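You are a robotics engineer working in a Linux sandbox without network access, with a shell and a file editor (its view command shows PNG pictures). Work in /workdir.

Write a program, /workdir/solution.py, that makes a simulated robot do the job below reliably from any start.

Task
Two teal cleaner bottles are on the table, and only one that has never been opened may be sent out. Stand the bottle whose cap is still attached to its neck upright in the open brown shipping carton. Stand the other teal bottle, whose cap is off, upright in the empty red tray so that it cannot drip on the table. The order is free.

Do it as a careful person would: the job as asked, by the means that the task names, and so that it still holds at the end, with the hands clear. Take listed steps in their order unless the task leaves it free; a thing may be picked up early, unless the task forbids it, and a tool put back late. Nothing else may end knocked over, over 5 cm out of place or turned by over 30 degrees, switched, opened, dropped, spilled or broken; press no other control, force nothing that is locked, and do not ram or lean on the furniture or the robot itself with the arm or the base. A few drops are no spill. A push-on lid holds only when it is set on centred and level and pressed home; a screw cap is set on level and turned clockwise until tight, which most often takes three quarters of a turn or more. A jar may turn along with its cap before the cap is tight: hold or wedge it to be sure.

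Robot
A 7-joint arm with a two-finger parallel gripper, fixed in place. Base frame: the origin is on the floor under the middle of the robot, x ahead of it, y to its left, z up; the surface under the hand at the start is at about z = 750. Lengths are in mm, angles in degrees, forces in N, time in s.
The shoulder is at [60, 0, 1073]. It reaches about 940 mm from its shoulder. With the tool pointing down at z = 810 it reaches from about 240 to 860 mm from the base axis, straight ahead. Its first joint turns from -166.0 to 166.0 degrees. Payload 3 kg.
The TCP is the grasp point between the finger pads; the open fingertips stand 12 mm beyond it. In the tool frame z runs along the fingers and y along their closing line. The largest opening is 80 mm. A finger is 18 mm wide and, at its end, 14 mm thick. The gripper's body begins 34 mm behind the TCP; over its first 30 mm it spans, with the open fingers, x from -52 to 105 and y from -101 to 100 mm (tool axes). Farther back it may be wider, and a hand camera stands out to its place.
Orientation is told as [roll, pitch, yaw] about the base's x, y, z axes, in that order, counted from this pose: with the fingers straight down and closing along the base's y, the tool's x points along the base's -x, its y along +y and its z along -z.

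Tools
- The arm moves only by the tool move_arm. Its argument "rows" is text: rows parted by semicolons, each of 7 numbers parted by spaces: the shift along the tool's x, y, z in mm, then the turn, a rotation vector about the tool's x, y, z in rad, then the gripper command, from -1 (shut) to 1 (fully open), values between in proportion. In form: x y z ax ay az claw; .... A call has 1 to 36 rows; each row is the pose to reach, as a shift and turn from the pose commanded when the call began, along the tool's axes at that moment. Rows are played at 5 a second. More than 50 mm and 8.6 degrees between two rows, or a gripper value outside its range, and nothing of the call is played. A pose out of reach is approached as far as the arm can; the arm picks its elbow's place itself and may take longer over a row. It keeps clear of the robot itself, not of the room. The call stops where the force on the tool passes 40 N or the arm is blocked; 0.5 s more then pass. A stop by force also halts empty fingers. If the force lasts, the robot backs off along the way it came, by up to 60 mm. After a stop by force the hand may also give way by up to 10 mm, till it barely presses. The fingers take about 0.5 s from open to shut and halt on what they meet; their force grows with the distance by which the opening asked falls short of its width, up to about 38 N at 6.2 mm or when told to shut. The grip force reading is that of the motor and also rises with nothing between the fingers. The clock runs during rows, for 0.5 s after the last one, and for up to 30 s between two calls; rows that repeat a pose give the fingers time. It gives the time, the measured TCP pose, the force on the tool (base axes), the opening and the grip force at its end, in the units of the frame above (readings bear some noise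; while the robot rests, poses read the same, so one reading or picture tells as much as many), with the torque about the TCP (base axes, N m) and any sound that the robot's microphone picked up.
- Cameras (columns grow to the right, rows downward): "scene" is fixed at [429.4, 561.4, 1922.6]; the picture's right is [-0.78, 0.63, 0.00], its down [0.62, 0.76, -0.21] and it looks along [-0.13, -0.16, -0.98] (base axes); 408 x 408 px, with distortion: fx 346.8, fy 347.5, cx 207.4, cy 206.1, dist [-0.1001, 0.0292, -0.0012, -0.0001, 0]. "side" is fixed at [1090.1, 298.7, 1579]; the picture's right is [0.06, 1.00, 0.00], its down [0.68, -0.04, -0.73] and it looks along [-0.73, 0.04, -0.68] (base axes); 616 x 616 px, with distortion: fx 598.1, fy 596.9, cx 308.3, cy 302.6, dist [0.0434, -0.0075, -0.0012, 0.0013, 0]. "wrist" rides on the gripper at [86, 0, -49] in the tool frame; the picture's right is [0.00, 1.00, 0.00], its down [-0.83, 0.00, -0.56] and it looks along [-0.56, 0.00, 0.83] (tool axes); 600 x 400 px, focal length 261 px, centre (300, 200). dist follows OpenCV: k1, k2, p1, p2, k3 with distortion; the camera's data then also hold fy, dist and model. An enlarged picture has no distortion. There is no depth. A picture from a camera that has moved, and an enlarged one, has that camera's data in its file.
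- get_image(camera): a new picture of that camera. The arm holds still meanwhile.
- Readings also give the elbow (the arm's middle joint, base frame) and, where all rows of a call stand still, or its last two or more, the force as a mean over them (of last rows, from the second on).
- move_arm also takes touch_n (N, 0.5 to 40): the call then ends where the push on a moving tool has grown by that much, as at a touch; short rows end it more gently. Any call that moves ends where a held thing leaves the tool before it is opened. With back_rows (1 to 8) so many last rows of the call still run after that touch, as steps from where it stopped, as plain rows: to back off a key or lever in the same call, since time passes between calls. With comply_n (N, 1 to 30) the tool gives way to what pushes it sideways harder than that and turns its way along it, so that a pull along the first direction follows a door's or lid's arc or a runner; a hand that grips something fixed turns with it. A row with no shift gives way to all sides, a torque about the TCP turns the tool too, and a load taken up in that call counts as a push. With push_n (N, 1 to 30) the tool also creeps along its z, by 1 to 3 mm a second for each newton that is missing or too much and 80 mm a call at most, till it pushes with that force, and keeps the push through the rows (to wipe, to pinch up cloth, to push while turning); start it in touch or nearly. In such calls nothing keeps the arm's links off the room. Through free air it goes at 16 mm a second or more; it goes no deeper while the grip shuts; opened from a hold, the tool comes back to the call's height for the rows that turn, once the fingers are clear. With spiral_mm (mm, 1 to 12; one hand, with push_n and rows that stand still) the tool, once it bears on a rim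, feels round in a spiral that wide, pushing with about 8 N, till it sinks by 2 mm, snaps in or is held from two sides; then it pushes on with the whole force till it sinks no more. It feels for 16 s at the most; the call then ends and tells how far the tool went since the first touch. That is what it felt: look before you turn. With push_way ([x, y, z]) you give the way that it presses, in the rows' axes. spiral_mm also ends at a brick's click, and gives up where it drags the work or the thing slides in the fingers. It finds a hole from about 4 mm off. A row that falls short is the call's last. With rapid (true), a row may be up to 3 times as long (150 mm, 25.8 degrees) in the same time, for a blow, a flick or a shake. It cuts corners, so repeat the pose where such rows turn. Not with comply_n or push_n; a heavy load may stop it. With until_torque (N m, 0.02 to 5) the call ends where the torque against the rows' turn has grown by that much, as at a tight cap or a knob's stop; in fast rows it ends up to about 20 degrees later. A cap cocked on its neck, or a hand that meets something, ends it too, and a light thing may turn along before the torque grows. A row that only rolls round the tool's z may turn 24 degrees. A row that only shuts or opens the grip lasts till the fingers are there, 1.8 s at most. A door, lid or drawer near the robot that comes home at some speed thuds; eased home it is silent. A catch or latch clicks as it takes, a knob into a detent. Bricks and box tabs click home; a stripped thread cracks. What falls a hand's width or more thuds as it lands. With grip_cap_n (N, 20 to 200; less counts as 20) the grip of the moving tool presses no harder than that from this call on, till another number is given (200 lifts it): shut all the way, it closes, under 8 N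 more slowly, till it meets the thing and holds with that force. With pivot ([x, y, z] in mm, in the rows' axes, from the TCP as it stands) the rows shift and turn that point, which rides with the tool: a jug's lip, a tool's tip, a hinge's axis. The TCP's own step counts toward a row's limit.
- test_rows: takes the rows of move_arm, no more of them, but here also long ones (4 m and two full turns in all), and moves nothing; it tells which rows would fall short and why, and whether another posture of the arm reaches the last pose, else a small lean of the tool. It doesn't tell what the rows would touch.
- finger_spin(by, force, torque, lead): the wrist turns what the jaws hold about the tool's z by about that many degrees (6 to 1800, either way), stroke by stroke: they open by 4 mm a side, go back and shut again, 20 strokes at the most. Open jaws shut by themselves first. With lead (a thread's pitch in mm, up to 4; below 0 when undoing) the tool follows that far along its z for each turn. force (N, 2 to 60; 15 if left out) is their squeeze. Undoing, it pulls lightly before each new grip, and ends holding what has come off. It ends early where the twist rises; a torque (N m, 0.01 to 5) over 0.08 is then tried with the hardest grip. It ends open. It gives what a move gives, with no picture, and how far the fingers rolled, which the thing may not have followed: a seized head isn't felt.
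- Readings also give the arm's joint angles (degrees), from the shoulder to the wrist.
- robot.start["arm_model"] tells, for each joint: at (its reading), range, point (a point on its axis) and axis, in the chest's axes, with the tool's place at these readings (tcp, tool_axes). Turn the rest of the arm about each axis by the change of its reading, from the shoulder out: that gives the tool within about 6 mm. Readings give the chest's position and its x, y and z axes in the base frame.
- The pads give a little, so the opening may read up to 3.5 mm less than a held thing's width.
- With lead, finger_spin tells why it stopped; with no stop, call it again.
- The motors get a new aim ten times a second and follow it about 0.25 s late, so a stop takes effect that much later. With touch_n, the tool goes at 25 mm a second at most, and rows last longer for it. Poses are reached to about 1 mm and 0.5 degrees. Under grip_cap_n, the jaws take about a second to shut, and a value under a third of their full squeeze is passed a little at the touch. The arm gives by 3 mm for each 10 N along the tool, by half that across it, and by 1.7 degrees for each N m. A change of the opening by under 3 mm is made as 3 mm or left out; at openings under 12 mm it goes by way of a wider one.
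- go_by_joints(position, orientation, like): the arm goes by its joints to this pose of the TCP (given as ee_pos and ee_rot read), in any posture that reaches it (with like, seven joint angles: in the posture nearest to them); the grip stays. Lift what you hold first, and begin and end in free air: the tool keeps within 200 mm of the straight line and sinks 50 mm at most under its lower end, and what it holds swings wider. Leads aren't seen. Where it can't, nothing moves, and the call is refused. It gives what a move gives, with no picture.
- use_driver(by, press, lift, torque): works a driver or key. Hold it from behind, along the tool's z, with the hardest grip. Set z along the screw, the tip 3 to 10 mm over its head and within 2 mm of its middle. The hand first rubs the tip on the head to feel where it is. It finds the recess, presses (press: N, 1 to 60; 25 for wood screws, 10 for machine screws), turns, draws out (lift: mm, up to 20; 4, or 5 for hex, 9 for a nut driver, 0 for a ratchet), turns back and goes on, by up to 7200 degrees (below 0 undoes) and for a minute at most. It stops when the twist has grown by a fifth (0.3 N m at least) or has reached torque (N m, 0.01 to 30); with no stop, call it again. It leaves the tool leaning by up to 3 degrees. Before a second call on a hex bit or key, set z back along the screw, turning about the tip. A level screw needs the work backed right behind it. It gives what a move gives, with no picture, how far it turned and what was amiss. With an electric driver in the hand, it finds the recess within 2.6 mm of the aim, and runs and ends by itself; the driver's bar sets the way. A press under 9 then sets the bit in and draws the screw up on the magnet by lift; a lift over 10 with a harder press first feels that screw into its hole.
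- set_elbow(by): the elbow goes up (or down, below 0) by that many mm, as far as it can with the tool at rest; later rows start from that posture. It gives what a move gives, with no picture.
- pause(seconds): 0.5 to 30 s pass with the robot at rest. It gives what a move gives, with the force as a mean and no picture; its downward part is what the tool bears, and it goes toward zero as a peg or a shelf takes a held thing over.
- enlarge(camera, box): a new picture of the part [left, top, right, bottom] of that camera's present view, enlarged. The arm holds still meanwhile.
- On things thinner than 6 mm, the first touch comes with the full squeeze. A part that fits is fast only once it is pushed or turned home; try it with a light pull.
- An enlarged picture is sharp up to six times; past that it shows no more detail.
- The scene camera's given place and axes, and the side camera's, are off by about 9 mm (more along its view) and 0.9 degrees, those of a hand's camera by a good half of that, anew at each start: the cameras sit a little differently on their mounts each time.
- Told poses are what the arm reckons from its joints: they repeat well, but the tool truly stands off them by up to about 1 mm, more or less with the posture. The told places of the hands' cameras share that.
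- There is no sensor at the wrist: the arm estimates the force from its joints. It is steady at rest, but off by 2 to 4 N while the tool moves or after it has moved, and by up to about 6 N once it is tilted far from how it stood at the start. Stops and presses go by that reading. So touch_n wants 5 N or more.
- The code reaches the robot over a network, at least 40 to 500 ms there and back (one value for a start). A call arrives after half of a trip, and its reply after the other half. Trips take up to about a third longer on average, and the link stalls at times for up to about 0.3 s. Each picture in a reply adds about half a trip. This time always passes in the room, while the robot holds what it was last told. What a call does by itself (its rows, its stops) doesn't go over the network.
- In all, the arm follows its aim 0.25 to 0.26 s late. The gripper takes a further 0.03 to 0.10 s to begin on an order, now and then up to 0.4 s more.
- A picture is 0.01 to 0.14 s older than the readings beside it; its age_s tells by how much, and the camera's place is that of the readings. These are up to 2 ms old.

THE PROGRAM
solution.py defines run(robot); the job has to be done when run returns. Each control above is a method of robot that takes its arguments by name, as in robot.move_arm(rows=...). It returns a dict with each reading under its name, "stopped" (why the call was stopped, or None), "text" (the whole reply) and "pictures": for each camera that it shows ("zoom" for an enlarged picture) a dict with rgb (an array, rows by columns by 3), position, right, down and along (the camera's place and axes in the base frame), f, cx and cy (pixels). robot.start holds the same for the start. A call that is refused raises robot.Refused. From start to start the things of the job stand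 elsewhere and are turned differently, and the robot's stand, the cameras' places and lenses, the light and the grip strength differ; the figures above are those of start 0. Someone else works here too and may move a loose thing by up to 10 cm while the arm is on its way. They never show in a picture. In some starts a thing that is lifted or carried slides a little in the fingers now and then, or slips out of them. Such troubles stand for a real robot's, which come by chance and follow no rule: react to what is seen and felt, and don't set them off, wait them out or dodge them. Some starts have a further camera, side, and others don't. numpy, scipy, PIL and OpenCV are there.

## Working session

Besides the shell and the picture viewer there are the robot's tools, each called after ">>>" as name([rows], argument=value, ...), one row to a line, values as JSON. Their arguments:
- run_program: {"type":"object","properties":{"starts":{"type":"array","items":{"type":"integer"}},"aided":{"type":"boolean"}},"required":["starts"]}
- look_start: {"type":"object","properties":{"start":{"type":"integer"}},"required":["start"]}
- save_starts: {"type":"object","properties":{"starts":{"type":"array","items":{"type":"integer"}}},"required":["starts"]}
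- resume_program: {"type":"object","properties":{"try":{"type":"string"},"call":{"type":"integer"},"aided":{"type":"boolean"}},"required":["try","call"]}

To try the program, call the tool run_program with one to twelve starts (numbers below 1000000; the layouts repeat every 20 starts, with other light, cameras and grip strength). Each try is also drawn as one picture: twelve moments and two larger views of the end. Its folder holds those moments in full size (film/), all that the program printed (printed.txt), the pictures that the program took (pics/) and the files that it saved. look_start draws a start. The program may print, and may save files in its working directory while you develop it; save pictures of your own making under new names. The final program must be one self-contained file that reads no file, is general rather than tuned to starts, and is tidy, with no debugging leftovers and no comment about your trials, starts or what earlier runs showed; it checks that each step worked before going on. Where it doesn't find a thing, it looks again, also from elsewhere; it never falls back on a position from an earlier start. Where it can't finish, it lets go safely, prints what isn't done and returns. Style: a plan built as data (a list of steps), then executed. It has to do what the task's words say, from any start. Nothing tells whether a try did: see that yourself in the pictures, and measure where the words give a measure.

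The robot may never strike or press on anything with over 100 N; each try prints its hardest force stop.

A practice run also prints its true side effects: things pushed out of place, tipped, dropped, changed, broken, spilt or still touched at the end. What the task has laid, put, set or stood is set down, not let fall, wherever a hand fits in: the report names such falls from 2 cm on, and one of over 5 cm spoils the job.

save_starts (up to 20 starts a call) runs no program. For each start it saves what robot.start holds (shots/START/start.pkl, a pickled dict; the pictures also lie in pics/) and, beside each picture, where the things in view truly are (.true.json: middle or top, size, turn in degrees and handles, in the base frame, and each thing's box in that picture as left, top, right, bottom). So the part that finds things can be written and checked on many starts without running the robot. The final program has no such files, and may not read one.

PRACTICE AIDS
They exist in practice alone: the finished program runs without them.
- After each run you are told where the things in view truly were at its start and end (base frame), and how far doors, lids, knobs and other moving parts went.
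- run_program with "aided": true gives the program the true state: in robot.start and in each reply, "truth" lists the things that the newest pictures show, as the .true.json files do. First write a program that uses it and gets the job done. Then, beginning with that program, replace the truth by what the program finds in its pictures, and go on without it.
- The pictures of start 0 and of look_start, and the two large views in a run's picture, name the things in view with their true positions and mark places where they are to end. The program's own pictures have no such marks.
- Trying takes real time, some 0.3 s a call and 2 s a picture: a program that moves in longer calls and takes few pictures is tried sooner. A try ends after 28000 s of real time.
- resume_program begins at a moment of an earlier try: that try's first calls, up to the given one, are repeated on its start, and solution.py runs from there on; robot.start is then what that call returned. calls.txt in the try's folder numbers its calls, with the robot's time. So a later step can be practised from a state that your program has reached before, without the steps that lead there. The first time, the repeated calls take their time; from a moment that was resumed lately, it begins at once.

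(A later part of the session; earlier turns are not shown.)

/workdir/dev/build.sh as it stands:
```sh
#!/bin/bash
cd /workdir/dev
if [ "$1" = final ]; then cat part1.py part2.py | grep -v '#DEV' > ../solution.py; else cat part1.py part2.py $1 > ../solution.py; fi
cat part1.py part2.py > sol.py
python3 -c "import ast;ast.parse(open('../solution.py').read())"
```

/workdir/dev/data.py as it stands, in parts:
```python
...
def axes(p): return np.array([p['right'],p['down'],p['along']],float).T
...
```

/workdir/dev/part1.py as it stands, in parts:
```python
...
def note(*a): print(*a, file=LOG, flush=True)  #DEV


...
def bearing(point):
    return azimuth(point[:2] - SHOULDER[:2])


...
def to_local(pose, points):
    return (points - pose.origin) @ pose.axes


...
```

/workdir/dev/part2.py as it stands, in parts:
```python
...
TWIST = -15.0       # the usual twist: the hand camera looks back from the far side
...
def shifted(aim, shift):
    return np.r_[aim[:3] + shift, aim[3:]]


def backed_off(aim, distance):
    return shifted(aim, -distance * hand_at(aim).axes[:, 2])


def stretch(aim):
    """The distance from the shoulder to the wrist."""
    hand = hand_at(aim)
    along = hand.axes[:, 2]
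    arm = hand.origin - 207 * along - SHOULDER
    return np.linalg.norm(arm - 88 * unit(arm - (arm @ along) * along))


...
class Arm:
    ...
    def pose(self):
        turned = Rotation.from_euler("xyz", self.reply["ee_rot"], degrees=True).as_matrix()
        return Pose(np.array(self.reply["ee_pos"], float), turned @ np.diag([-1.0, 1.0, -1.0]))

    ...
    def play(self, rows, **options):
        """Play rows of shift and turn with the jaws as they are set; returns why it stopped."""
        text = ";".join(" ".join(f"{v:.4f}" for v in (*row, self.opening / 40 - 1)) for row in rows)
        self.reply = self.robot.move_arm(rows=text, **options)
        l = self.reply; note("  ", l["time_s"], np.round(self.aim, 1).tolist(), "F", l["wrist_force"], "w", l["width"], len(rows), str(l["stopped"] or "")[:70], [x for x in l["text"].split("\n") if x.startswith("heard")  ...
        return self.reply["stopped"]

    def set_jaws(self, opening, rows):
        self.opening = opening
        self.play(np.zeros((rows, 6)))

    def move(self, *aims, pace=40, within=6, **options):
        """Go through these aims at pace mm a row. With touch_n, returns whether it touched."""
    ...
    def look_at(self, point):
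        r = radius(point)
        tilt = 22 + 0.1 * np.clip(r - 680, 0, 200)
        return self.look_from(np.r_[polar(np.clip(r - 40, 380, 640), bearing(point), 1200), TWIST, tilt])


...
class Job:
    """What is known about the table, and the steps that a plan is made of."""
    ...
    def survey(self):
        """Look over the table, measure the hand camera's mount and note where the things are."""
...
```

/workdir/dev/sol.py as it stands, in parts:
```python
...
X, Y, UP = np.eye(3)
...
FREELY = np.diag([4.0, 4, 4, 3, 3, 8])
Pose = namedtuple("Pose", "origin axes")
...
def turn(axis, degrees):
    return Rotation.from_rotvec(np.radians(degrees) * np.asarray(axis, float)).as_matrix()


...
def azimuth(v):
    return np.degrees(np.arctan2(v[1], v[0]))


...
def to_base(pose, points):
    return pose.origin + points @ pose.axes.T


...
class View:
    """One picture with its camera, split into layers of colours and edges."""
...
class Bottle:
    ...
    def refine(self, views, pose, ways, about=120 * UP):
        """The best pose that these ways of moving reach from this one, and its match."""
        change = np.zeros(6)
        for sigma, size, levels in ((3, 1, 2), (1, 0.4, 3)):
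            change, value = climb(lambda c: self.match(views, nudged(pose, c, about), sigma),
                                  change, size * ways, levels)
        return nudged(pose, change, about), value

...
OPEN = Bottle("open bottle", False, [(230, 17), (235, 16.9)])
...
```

View /workdir/view/a.png

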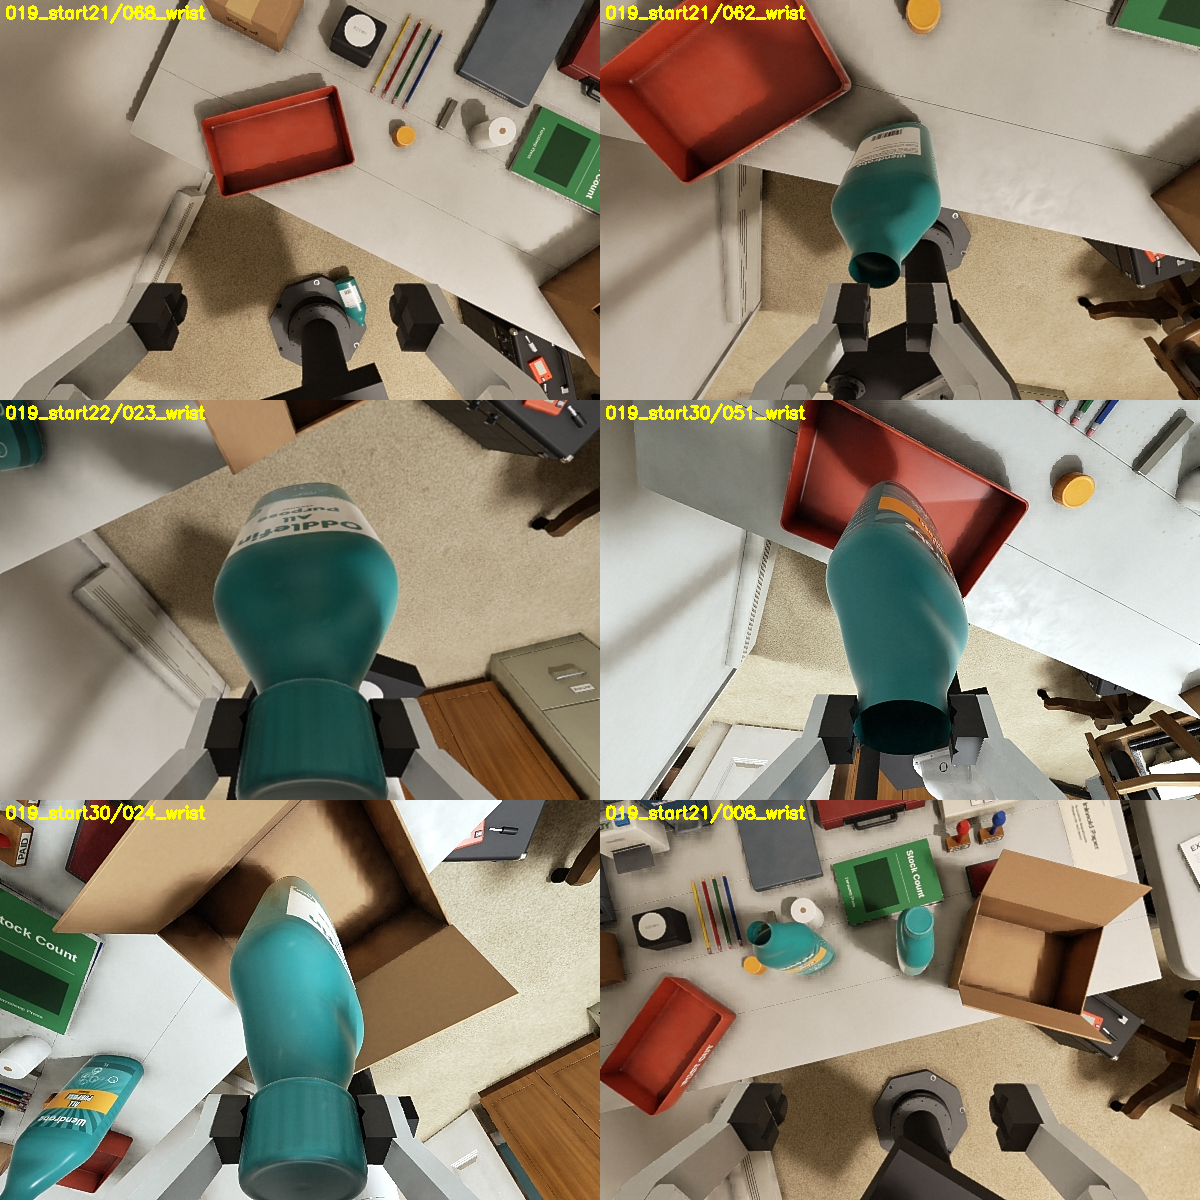

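```bash
cd /workdir/dev; cat ../runs/019_start21/pics/062_wrist.json; grep mount ../runs/019_start21/log.txt; cat > pics.py <<'E'
import json,re,numpy as np,cv2
from sol import *
def mount_of(run):
    for l in open(f'../runs/{run}/log.txt'):
        if l.startswith('mount'): return np.array(l[l.index('[')+1:l.index(']')].split(),float)
def pic(run,n,cam='wrist'):
    j=json.load(open(f'../runs/{run}/pics/{n:03d}_{cam}.json'))
    j['rgb']=cv2.imread(f'../runs/{run}/pics/{n:03d}_{cam}.png')[...,::-1].copy()
    return j
def view(run,n,mount=None):
    return View(pic(run,n),True,mount_of(run) if mount is None else mount)
E
python3 - <<'E'
from pics import *
v=view('019_start21',62)
res=[]
for dz in (0,25,50,75):
  for yaw in (-10,20):
    p=Pose(np.array([247,594,825-dz],float),turn(UP,yaw))
    q,val=OPEN.refine([v],p,FREELY*2); q,val=OPEN.refine([v],q,FREELY)
    print(dz,yaw,np.round(q.origin),np.round(to_base(q,235*UP)),np.round(q.axes[:,2],2),round(azimuth(q.axes[:,0])),round(val,2))
E
```

```text
{"position": [289.9, 657.4, 1125.0], "right": [0.8452, -0.5346, -0.0037], "down": [-0.4872, -0.7731, 0.4061], "along": [-0.2199, -0.3414, -0.9138], "f": 260.8, "cx": 300.0, "cy": 200.0, "age_s": 0.042}mount [ 4.125  2.125 -3.5   -0.15 ] 0.8083244
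0 -10 [257. 586. 826.] [ 257.  586. 1061.] [0. 0. 1.] 20 0.35
0 20 [256. 584. 825.] [ 256.  585. 1060.] [0.   0.01 1.  ] 20 0.36
25 -10 [246. 597. 809.] [ 271.  595. 1042.] [ 0.1  -0.01  0.99] -3 0.43
25 20 [254. 586. 792.] [ 241.  597. 1027.] [-0.05  0.04  1.  ] 50 0.61
50 -10 [238. 581. 760.] [221. 572. 994.] [-0.08 -0.04  1.  ] -20 1.04
50 20 [244. 596. 776.] [ 244.  596. 1011.] [0. 0. 1.] 9 0.46
75 -10 [238. 590. 770.] [ 238.  590. 1005.] [0. 0. 1.] 0 0.4
75 20 [236. 600. 766.] [ 238.  588. 1000.] [ 0.01 -0.05  1.  ] 14 0.44
```

```bash
cd /workdir/dev; cat > exp8.py <<'E'


def truth_of(robot, near, cam="wrist"):
    tr = robot.get_image(camera=cam).get("truth") or []
    bs = [t for t in tr if t["name"] == "cleaner bottle"]
    if not bs: return None
    return min(bs, key=lambda t: np.hypot(t["centre"][0] - near[0], t["centre"][1] - near[1]))

def run(robot):
    job = Job(robot); arm = job.arm
    job.survey()
    p = job.known[OPEN].origin[:2]
    arm.look_at(job.known[OPEN].origin)
    t = truth_of(robot, p)
    rng = np.random.default_rng(int(p[0] * 7))
    k0 = int(rng.integers(4))
    for k in range(20):
        limited, tilt = (k + k0) % 2, 15 * (((k + k0) // 2) % 2)
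        p = np.array(t["centre"][:2], float)
        aim = np.r_[p, 985, TWIST, tilt]
        if stretch(shifted(aim, 74 * UP)) > 700: note("too far"); break
        arm.move(backed_off(aim, 50)); arm.move(aim, pace=15)
        arm.set_jaws(32 if limited else 0, 5)
        w, f = arm.reply["width"], arm.reply["gripper_force"]
        lost = False
        for rows in ([[*to_local(arm.pose, arm.pose.origin + 18.5 * min(i, 4) * UP), 0, 0, 0] for i in range(1, 17)],):
            stop = arm.play(rows)
        hand = arm.pose
        h = hand.origin[2] - 985
        w2, f2 = arm.reply["width"], arm.reply["gripper_force"]
        if not stop and w2 > 25:
            t2 = truth_of(robot, p)
            lost = t2["centre"][2] < 900
            slide = 874 + h - t2["centre"][2]
            if not lost:
                stop = arm.play([[*to_local(arm.pose, arm.pose.origin - (h - slide) * min(i, 5) / 5 * UP), 0, 0, 0] for i in range(1, 7)])
                lost = bool(stop); h = arm.pose.origin[2] - 985
        else:
            lost, slide = True, -1
        arm.set_jaws(42, 3); arm.set_jaws(80, 6)
        arm.move(np.r_[p, 1075, TWIST, tilt], within=30)
        t = truth_of(robot, p)
        d = np.array(t["centre"][:2]) - p
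        f_, s_ = turn(UP, bearing(aim) + TWIST)[:2, :2].T @ d
        note(f"RES lim {limited} tilt {tilt} w {w} f {f} -> {w2} {f2} stop {bool(stop)} lost {int(lost)} h {h:.0f} slide {slide:.0f} fwd {f_:.1f} side {s_:.1f} tiltend {t['tilt']} relyaw {(t['yaw'] - bearing(aim) - TWIST) % 180:.0f}")
        if t["tilt"] > 10 or t["centre"][2] < 860: break
E
./build.sh exp8.py
```

```text
(no output)
```

>>> run_program(starts=[0,3,4,7,12,13,19,21,26,30], aided=true)

```text
start 0: the program ran to its end; ended at 350 s after 199 calls; force stops 0; side effects: none; picture: runs/020_start0/film.png
truly, at the start (base frame, mm): cleaner bottle middle [471.0, 427.0, 874.0], turned -37.0 degrees; shipping carton top [620.0, 190.0, 752.0], turned 161.0 degrees; cleaner bottle middle [355.0, 526.0, 874.0], turned 119.0 degrees; outgoing post tray top [89.0, 710.0, 752.0], turned 26.0 degrees; lid middle [471.0, 427.0, 989.0], turned -37.0 degrees; shipping carton front flap middle [654.0, 291.0, 891.0], turned to 115.0 degrees (shut 0.0, open 130.0); shipping carton back flap middle [586.0, 89.0, 891.0], turned to 115.0 degrees (shut 0.0, open 130.0); shipping carton middle [620.0, 190.0, 800.0], turned 161.0 degrees; paper roll middle [474.0, 622.0, 778.0], turned -135.0 degrees; report middle [629.0, 516.0, 760.0], turned -133.0 degrees; report middle [629.0, 516.0, 753.0], turned -135.0 degrees
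truly, at the end (base frame, mm): cleaner bottle middle [471.0, 427.0, 874.0], turned -37.0 degrees; shipping carton top [620.0, 190.0, 752.0], turned 161.0 degrees; cleaner bottle middle [301.0, 477.0, 874.0], turned 123.0 degrees; outgoing post tray top [89.0, 710.0, 752.0], turned 26.0 degrees; lid middle [471.0, 427.0, 989.0], turned -37.0 degrees; lid middle [318.0, 672.0, 762.0], turned -135.0 degrees; paper roll middle [474.0, 622.0, 778.0], turned -135.0 degrees; staple strip middle [417.0, 686.0, 755.0], turned -45.0 degrees; shipping carton front flap middle [654.0, 291.0, 891.0], turned to 115.0 degrees (shut 0.0, open 130.0); outgoing post tray middle [89.0, 710.0, 775.0], turned -64.0 degrees
truly, parts that move: shipping carton front flap turns from 0 (shut) to 130 (open) degrees: 115 at the start, 115 to 115 on the way, 115 at the end; shipping carton back flap turns from 0 (shut) to 130 (open) degrees: 115 at the start, 115 to 115 on the way, 115 at the end; heavy stapler lever turns from 0 (shut) to 32 (open) degrees: -0 at the start, -0 to -0 on the way, -0 at the end

start 3: the program ran to its end; ended at 314 s after 197 calls; force stops 0; side effects: floor cleaner tipped; floor cleaner was dropped, not set down; picture: runs/020_start3/film.png
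truly, at the start (base frame, mm): cleaner bottle middle [313.0, 414.0, 874.0], turned -33.0 degrees; shipping carton top [600.0, 188.0, 752.0], turned 34.0 degrees; cleaner bottle middle [343.0, 586.0, 874.0], turned -58.0 degrees; outgoing post tray top [80.0, 752.0, 752.0], turned -132.0 degrees; lid middle [313.0, 414.0, 989.0], turned -33.0 degrees; shipping carton back flap middle [541.0, 276.0, 891.0], turned to 115.0 degrees (shut 0.0, open 130.0); shipping carton middle [600.0, 187.0, 800.0], turned 34.0 degrees; paper roll middle [438.0, 658.0, 778.0], turned -135.0 degrees; report middle [594.0, 552.0, 760.0], turned -133.0 degrees; report middle [594.0, 552.0, 753.0], turned -135.0 degrees; shipping carton front flap middle [660.0, 99.0, 891.0], turned to 115.0 degrees (shut 0.0, open 130.0); lid middle [283.0, 707.0, 762.0], turned -135.0 degrees
truly, at the end (base frame, mm): cleaner bottle middle [311.0, 416.0, 874.0], turned -33.0 degrees; shipping carton top [600.0, 188.0, 752.0], turned 34.0 degrees; cleaner bottle middle [174.0, 619.0, 799.0], turned -144.0 degrees; outgoing post tray top [61.0, 770.0, 752.0], turned -131.0 degrees; lid middle [311.0, 416.0, 989.0], turned -33.0 degrees; shipping carton back flap middle [541.0, 276.0, 891.0], turned to 115.0 degrees (shut 0.0, open 130.0); paper roll middle [438.0, 658.0, 778.0], turned -135.0 degrees; lid middle [283.0, 707.0, 762.0], turned -135.0 degrees; report middle [594.0, 552.0, 760.0], turned -133.0 degrees; staple strip middle [382.0, 721.0, 755.0], turned -45.0 degrees; report middle [594.0, 552.0, 753.0], turned -135.0 degrees
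truly, parts that move: shipping carton back flap turns from 0 (shut) to 130 (open) degrees: 115 at the start, 115 to 115 on the way, 115 at the end; shipping carton front flap turns from 0 (shut) to 130 (open) degrees: 115 at the start, 115 to 115 on the way, 115 at the end; heavy stapler lever turns from 0 (shut) to 32 (open) degrees: -0 at the start, -0 to -0 on the way, -0 at the end

start 4: the program ran to its end; ended at 167 s after 99 calls; force stops 0; side effects: floor cleaner tipped; floor cleaner tipped; floor cleaner on the floor; floor cleaner/cap on the floor; floor cleaner on the floor; floor cleaner was dropped, not set down; picture: runs/020_start4/film.png
truly, at the start (base frame, mm): cleaner bottle middle [479.0, 416.0, 874.0], turned -13.0 degrees; shipping carton top [684.0, 282.0, 752.0], turned -56.0 degrees; cleaner bottle middle [371.0, 650.0, 874.0], turned 155.0 degrees; outgoing post tray top [188.0, 769.0, 752.0], turned -39.0 degrees
truly, at the end (base frame, mm): cleaner bottle middle [465.0, -442.0, 31.0], turned -173.0 degrees; shipping carton top [684.0, 280.0, 752.0], turned -55.0 degrees; cleaner bottle middle [434.0, -92.0, 31.0], turned -60.0 degrees; outgoing post tray top [188.0, 769.0, 752.0], turned -39.0 degrees; shipping carton front flap middle [595.0, 218.0, 890.0], turned to 117.5 degrees (shut 0.0, open 130.0); shipping carton back flap middle [771.0, 342.0, 891.0], turned to 115.0 degrees (shut 0.0, open 130.0); shipping carton middle [684.0, 280.0, 800.0], turned -55.0 degrees; report middle [665.0, 622.0, 760.0], turned -133.0 degrees; report middle [665.0, 622.0, 753.0], turned -135.0 degrees; paper roll middle [509.0, 728.0, 778.0], turned -135.0 degrees
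truly, parts that move: shipping carton front flap turns from 0 (shut) to 130 (open) degrees: 115 at the start, 115 to 117.5 on the way, 117.5 at the end; heavy stapler lever turns from 0 (shut) to 32 (open) degrees: -0 at the start, -0 to -0 on the way, -0 at the end; shipping carton back flap turns from 0 (shut) to 130 (open) degrees: 115 at the start, 115 to 115 on the way, 115 at the end

start 7: the program ran to its end; ended at 75 s after 37 calls; force stops 0; side effects: floor cleaner tipped; floor cleaner tipped; floor cleaner on the floor; floor cleaner/cap on the floor; picture: runs/020_start7/film.png
truly, at the start (base frame, mm): cleaner bottle middle [441.0, 431.0, 874.0], turned 142.0 degrees; shipping carton top [605.0, 305.0, 752.0], turned 41.0 degrees; cleaner bottle middle [515.0, 506.0, 874.0], turned -33.0 degrees; outgoing post tray top [156.0, 689.0, 752.0], turned -39.0 degrees; lid middle [441.0, 431.0, 989.0], turned 142.0 degrees; shipping carton back flap middle [535.0, 386.0, 891.0], turned to 115.0 degrees (shut 0.0, open 130.0); shipping carton front flap middle [676.0, 225.0, 891.0], turned to 115.0 degrees (shut 0.0, open 130.0); shipping carton middle [605.0, 305.0, 800.0], turned 41.0 degrees
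truly, at the end (base frame, mm): cleaner bottle middle [-64.0, 401.0, 31.0], turned 134.0 degrees; shipping carton top [609.0, 301.0, 752.0], turned 43.0 degrees; cleaner bottle middle [478.0, 392.0, 781.0], turned -25.0 degrees; outgoing post tray top [156.0, 689.0, 752.0], turned -39.0 degrees; shipping carton back flap middle [538.0, 378.0, 891.0], turned to 112.8 degrees (shut 0.0, open 130.0); paper roll middle [509.0, 658.0, 778.0], turned -135.0 degrees; report middle [665.0, 552.0, 760.0], turned -133.0 degrees; report middle [665.0, 552.0, 753.0], turned -135.0 degrees; shipping carton middle [609.0, 301.0, 800.0], turned 43.0 degrees; shipping carton front flap middle [682.0, 223.0, 891.0], turned to 115.0 degrees (shut 0.0, open 130.0); staple strip middle [453.0, 721.0, 755.0], turned -45.0 degrees; lid middle [354.0, 707.0, 762.0], turned -135.0 degrees; heavy stapler lever middle [673.0, 864.0, 954.0], turned to -0.0 degrees (shut 0.0, open 32.0); rubber stamp middle [820.0, 467.0, 786.0], turned -45.0 degrees
truly, parts that move: shipping carton back flap turns from 0 (shut) to 130 (open) degrees: 115 at the start, 112.8 to 115 on the way, 112.8 at the end; shipping carton front flap turns from 0 (shut) to 130 (open) degrees: 115 at the start, 115 to 115 on the way, 115 at the end; heavy stapler lever turns from 0 (shut) to 32 (open) degrees: -0 at the start, -0 to -0 on the way, -0 at the end

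start 12: the program ran to its end; ended at 304 s after 195 calls; force stops 0; side effects: none; picture: runs/020_start12/film.png
truly, at the start (base frame, mm): cleaner bottle middle [414.0, 402.0, 874.0], turned 94.0 degrees; shipping carton top [583.0, 255.0, 752.0], turned 131.0 degrees; cleaner bottle middle [326.0, 531.0, 874.0], turned 76.0 degrees; outgoing post tray top [54.0, 825.0, 752.0], turned 176.0 degrees; lid middle [414.0, 402.0, 989.0], turned 94.0 degrees
truly, at the end (base frame, mm): cleaner bottle middle [414.0, 402.0, 874.0], turned 94.0 degrees; shipping carton top [583.0, 255.0, 752.0], turned 131.0 degrees; cleaner bottle middle [299.0, 518.0, 874.0], turned 65.0 degrees; outgoing post tray top [54.0, 825.0, 752.0], turned 176.0 degrees; lid middle [414.0, 402.0, 989.0], turned 94.0 degrees; lid middle [354.0, 707.0, 762.0], turned -135.0 degrees; paper roll middle [509.0, 658.0, 778.0], turned -135.0 degrees; staple strip middle [453.0, 721.0, 755.0], turned -45.0 degrees; shipping carton back flap middle [503.0, 185.0, 891.0], turned to 115.0 degrees (shut 0.0, open 130.0)
truly, parts that move: shipping carton back flap turns from 0 (shut) to 130 (open) degrees: 115 at the start, 115 to 115 on the way, 115 at the end; shipping carton front flap turns from 0 (shut) to 130 (open) degrees: 115 at the start, 115 to 115 on the way, 115 at the end

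start 13: the program ran to its end; ended at 37 s after 18 calls; force stops 0; side effects: floor cleaner tipped; floor cleaner/cap was pushed out of place; picture: runs/020_start13/film.png
truly, at the start (base frame, mm): cleaner bottle middle [620.0, 354.0, 874.0], turned 114.0 degrees; shipping carton top [740.0, 197.0, 752.0], turned 52.0 degrees; cleaner bottle middle [334.0, 660.0, 874.0], turned -147.0 degrees; outgoing post tray top [40.0, 838.0, 752.0], turned 137.0 degrees; lid middle [620.0, 354.0, 989.0], turned 114.0 degrees; shipping carton back flap middle [657.0, 263.0, 891.0], turned to 115.0 degrees (shut 0.0, open 130.0)
truly, at the end (base frame, mm): cleaner bottle middle [620.0, 354.0, 874.0], turned 114.0 degrees; shipping carton top [740.0, 197.0, 752.0], turned 52.0 degrees; cleaner bottle middle [509.0, 747.0, 789.0], turned -42.0 degrees; outgoing post tray top [40.0, 838.0, 752.0], turned 137.0 degrees; lid middle [331.0, 843.0, 762.0], turned -137.0 degrees; staple strip middle [487.0, 757.0, 755.0], turned -45.0 degrees; paper roll middle [551.0, 682.0, 778.0], turned -136.0 degrees; pencil middle [470.0, 859.0, 753.0], turned -45.0 degrees; pencil middle [453.0, 876.0, 753.0], turned -45.0 degrees; pencil middle [436.0, 893.0, 753.0], turned -45.0 degrees; label cassette middle [354.0, 948.0, 774.0], turned -45.0 degrees; pencil middle [420.0, 911.0, 753.0], turned -46.0 degrees; lid middle [620.0, 354.0, 989.0], turned 114.0 degrees
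truly, parts that move: shipping carton back flap turns from 0 (shut) to 130 (open) degrees: 115 at the start, 115 to 115 on the way, 115 at the end

start 19: the program ran to its end; ended at 370 s after 202 calls; force stops 0; side effects: none; picture: runs/020_start19/film.png
truly, at the start (base frame, mm): cleaner bottle middle [374.0, 431.0, 874.0], turned 165.0 degrees; shipping carton top [614.0, 193.0, 752.0], turned -31.0 degrees; cleaner bottle middle [405.0, 542.0, 874.0], turned -51.0 degrees; outgoing post tray top [34.0, 766.0, 752.0], turned -118.0 degrees; lid middle [374.0, 431.0, 989.0], turned 165.0 degrees; shipping carton back flap middle [669.0, 285.0, 891.0], turned to 115.0 degrees (shut 0.0, open 130.0); shipping carton front flap middle [560.0, 101.0, 891.0], turned to 115.0 degrees (shut 0.0, open 130.0); shipping carton middle [614.0, 193.0, 800.0], turned -31.0 degrees; paper roll middle [474.0, 622.0, 778.0], turned -135.0 degrees
truly, at the end (base frame, mm): cleaner bottle middle [374.0, 431.0, 874.0], turned 165.0 degrees; shipping carton top [614.0, 193.0, 752.0], turned -31.0 degrees; cleaner bottle middle [376.0, 516.0, 874.0], turned -61.0 degrees; outgoing post tray top [34.0, 766.0, 752.0], turned -118.0 degrees; lid middle [374.0, 431.0, 989.0], turned 165.0 degrees; paper roll middle [474.0, 622.0, 778.0], turned -135.0 degrees; lid middle [318.0, 672.0, 762.0], turned -135.0 degrees; staple strip middle [417.0, 686.0, 755.0], turned -45.0 degrees; report middle [629.0, 516.0, 760.0], turned -133.0 degrees; report middle [629.0, 516.0, 753.0], turned -135.0 degrees; shipping carton back flap middle [669.0, 285.0, 891.0], turned to 115.0 degrees (shut 0.0, open 130.0); pencil middle [399.0, 788.0, 753.0], turned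 -45.0 degrees; heavy stapler lever middle [637.0, 829.0, 954.0], turned to -0.0 degrees (shut 0.0, open 32.0); pencil middle [382.0, 805.0, 753.0], turned -45.0 degrees; pencil middle [365.0, 822.0, 753.0], turned -45.0 degrees
truly, parts that move: shipping carton back flap turns from 0 (shut) to 130 (open) degrees: 115 at the start, 115 to 115 on the way, 115 at the end; shipping carton front flap turns from 0 (shut) to 130 (open) degrees: 115 at the start, 115 to 115 on the way, 115 at the end; heavy stapler lever turns from 0 (shut) to 32 (open) degrees: -0 at the start, -0 to -0 on the way, -0 at the end

start 21: the program ran to its end; ended at 284 s after 191 calls; force stops 0; side effects: none; picture: runs/020_start21/film.png
truly, at the start (base frame, mm): cleaner bottle middle [558.0, 426.0, 874.0], turned 37.0 degrees; shipping carton top [656.0, 228.0, 752.0], turned -73.0 degrees; cleaner bottle middle [434.0, 605.0, 874.0], turned -33.0 degrees; outgoing post tray top [113.0, 769.0, 752.0], turned -4.0 degrees; lid middle [558.0, 426.0, 989.0], turned 37.0 degrees; lid middle [354.0, 707.0, 762.0], turned -135.0 degrees; outgoing post tray middle [113.0, 769.0, 775.0], turned -94.0 degrees; paper roll middle [509.0, 658.0, 778.0], turned -135.0 degrees; staple strip middle [453.0, 721.0, 755.0], turned -45.0 degrees
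truly, at the end (base frame, mm): cleaner bottle middle [558.0, 426.0, 874.0], turned 37.0 degrees; shipping carton top [656.0, 228.0, 752.0], turned -73.0 degrees; cleaner bottle middle [368.0, 552.0, 874.0], turned -29.0 degrees; outgoing post tray top [113.0, 769.0, 752.0], turned -4.0 degrees; lid middle [558.0, 426.0, 989.0], turned 37.0 degrees; paper roll middle [509.0, 658.0, 778.0], turned -135.0 degrees; lid middle [354.0, 707.0, 762.0], turned -135.0 degrees; staple strip middle [453.0, 721.0, 755.0], turned -45.0 degrees; pencil middle [435.0, 824.0, 753.0], turned -45.0 degrees; report middle [665.0, 552.0, 760.0], turned -133.0 degrees; pencil middle [418.0, 841.0, 753.0], turned -45.0 degrees; report middle [665.0, 552.0, 753.0], turned -135.0 degrees; pencil middle [401.0, 858.0, 753.0], turned -45.0 degrees; shipping carton front flap middle [554.0, 197.0, 891.0], turned to 115.0 degrees (shut 0.0, open 130.0); heavy stapler lever middle [673.0, 864.0, 954.0], turned to -0.0 degrees (shut 0.0, open 32.0)
truly, parts that move: shipping carton front flap turns from 0 (shut) to 130 (open) degrees: 115 at the start, 115 to 115 on the way, 115 at the end; shipping carton back flap turns from 0 (shut) to 130 (open) degrees: 115 at the start, 115 to 115 on the way, 115 at the end; heavy stapler lever turns from 0 (shut) to 32 (open) degrees: -0 at the start, -0 to -0 on the way, -0 at the end

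start 26: the program ran to its end; ended at 334 s after 203 calls; force stops 0; side effects: none; picture: runs/020_start26/film.png
truly, at the start (base frame, mm): cleaner bottle middle [371.0, 539.0, 874.0], turned -69.0 degrees; shipping carton top [610.0, 196.0, 752.0], turned 3.0 degrees; cleaner bottle middle [216.0, 629.0, 874.0], turned 29.0 degrees; outgoing post tray top [51.0, 764.0, 752.0], turned 60.0 degrees; shipping carton back flap middle [605.0, 303.0, 891.0], turned to 115.0 degrees (shut 0.0, open 130.0); shipping carton front flap middle [616.0, 89.0, 891.0], turned to 115.0 degrees (shut 0.0, open 130.0); shipping carton middle [610.0, 196.0, 800.0], turned 3.0 degrees; lid middle [371.0, 539.0, 989.0], turned -69.0 degrees; ink pad middle [764.0, 325.0, 756.0], turned -45.0 degrees; report middle [629.0, 516.0, 760.0], turned -133.0 degrees; report middle [629.0, 516.0, 753.0], turned -135.0 degrees
truly, at the end (base frame, mm): cleaner bottle middle [371.0, 539.0, 874.0], turned -69.0 degrees; shipping carton top [610.0, 196.0, 752.0], turned 3.0 degrees; cleaner bottle middle [212.0, 615.0, 874.0], turned 16.0 degrees; outgoing post tray top [51.0, 764.0, 752.0], turned 60.0 degrees; lid middle [371.0, 539.0, 989.0], turned -69.0 degrees; lid middle [318.0, 672.0, 762.0], turned -135.0 degrees; outgoing post tray middle [51.0, 764.0, 775.0], turned -30.0 degrees; staple strip middle [417.0, 686.0, 755.0], turned -45.0 degrees; paper roll middle [474.0, 622.0, 778.0], turned -135.0 degrees; label cassette middle [283.0, 877.0, 774.0], turned -45.0 degrees; pencil middle [400.0, 788.0, 753.0], turned -45.0 degrees; pencil middle [383.0, 805.0, 753.0], turned -45.0 degrees; pencil middle [366.0, 822.0, 753.0], turned -45.0 degrees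; pencil middle [349.0, 839.0, 753.0], turned -45.0 degrees
truly, parts that move: shipping carton back flap turns from 0 (shut) to 130 (open) degrees: 115 at the start, 115 to 115 on the way, 115 at the end; shipping carton front flap turns from 0 (shut) to 130 (open) degrees: 115 at the start, 115 to 115 on the way, 115 at the end; postal scale tare key slides from 0 (shut) to 3 (open) mm: -0 at the start, -0 to -0 on the way, -0 at the end

start 30: the program ran to its end; ended at 147 s after 84 calls; force stops 0; side effects: floor cleaner tipped; floor cleaner tipped; floor cleaner was dropped, not set down; picture: runs/020_start30/film.png
truly, at the start (base frame, mm): cleaner bottle middle [473.0, 385.0, 874.0], turned 57.0 degrees; shipping carton top [682.0, 107.0, 752.0], turned -57.0 degrees; cleaner bottle middle [410.0, 492.0, 874.0], turned 77.0 degrees; outgoing post tray top [110.0, 721.0, 752.0], turned 137.0 degrees; shipping carton front flap middle [593.0, 49.0, 891.0], turned to 115.0 degrees (shut 0.0, open 130.0); lid middle [473.0, 385.0, 989.0], turned 57.0 degrees; shipping carton back flap middle [772.0, 165.0, 891.0], turned to 115.0 degrees (shut 0.0, open 130.0); shipping carton middle [682.0, 107.0, 800.0], turned -57.0 degrees
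truly, at the end (base frame, mm): cleaner bottle middle [586.0, 315.0, 822.0], turned 59.0 degrees; shipping carton top [686.0, 104.0, 752.0], turned -58.0 degrees; cleaner bottle middle [268.0, 503.0, 781.0], turned 86.0 degrees; outgoing post tray top [110.0, 721.0, 752.0], turned 137.0 degrees; lid middle [679.0, 261.0, 864.0], turned 59.0 degrees; report middle [629.0, 516.0, 760.0], turned -133.0 degrees; paper roll middle [474.0, 622.0, 778.0], turned -135.0 degrees; report middle [629.0, 516.0, 753.0], turned -135.0 degrees; shipping carton front flap middle [595.0, 48.0, 891.0], turned to 115.1 degrees (shut 0.0, open 130.0); shipping carton back flap middle [776.0, 160.0, 891.0], turned to 115.3 degrees (shut 0.0, open 130.0); ink pad middle [764.0, 325.0, 756.0], turned -45.0 degrees; rubber stamp middle [785.0, 431.0, 786.0], turned -45.0 degrees; staple strip middle [417.0, 686.0, 755.0], turned -45.0 degrees
truly, parts that move: shipping carton front flap turns from 0 (shut) to 130 (open) degrees: 115 at the start, 115 to 115.1 on the way, 115.1 at the end; shipping carton back flap turns from 0 (shut) to 130 (open) degrees: 115 at the start, 115 to 115.3 on the way, 115.3 at the end; heavy stapler lever turns from 0 (shut) to 32 (open) degrees: -0 at the start, -0 to -0 on the way, -0 at the end
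```

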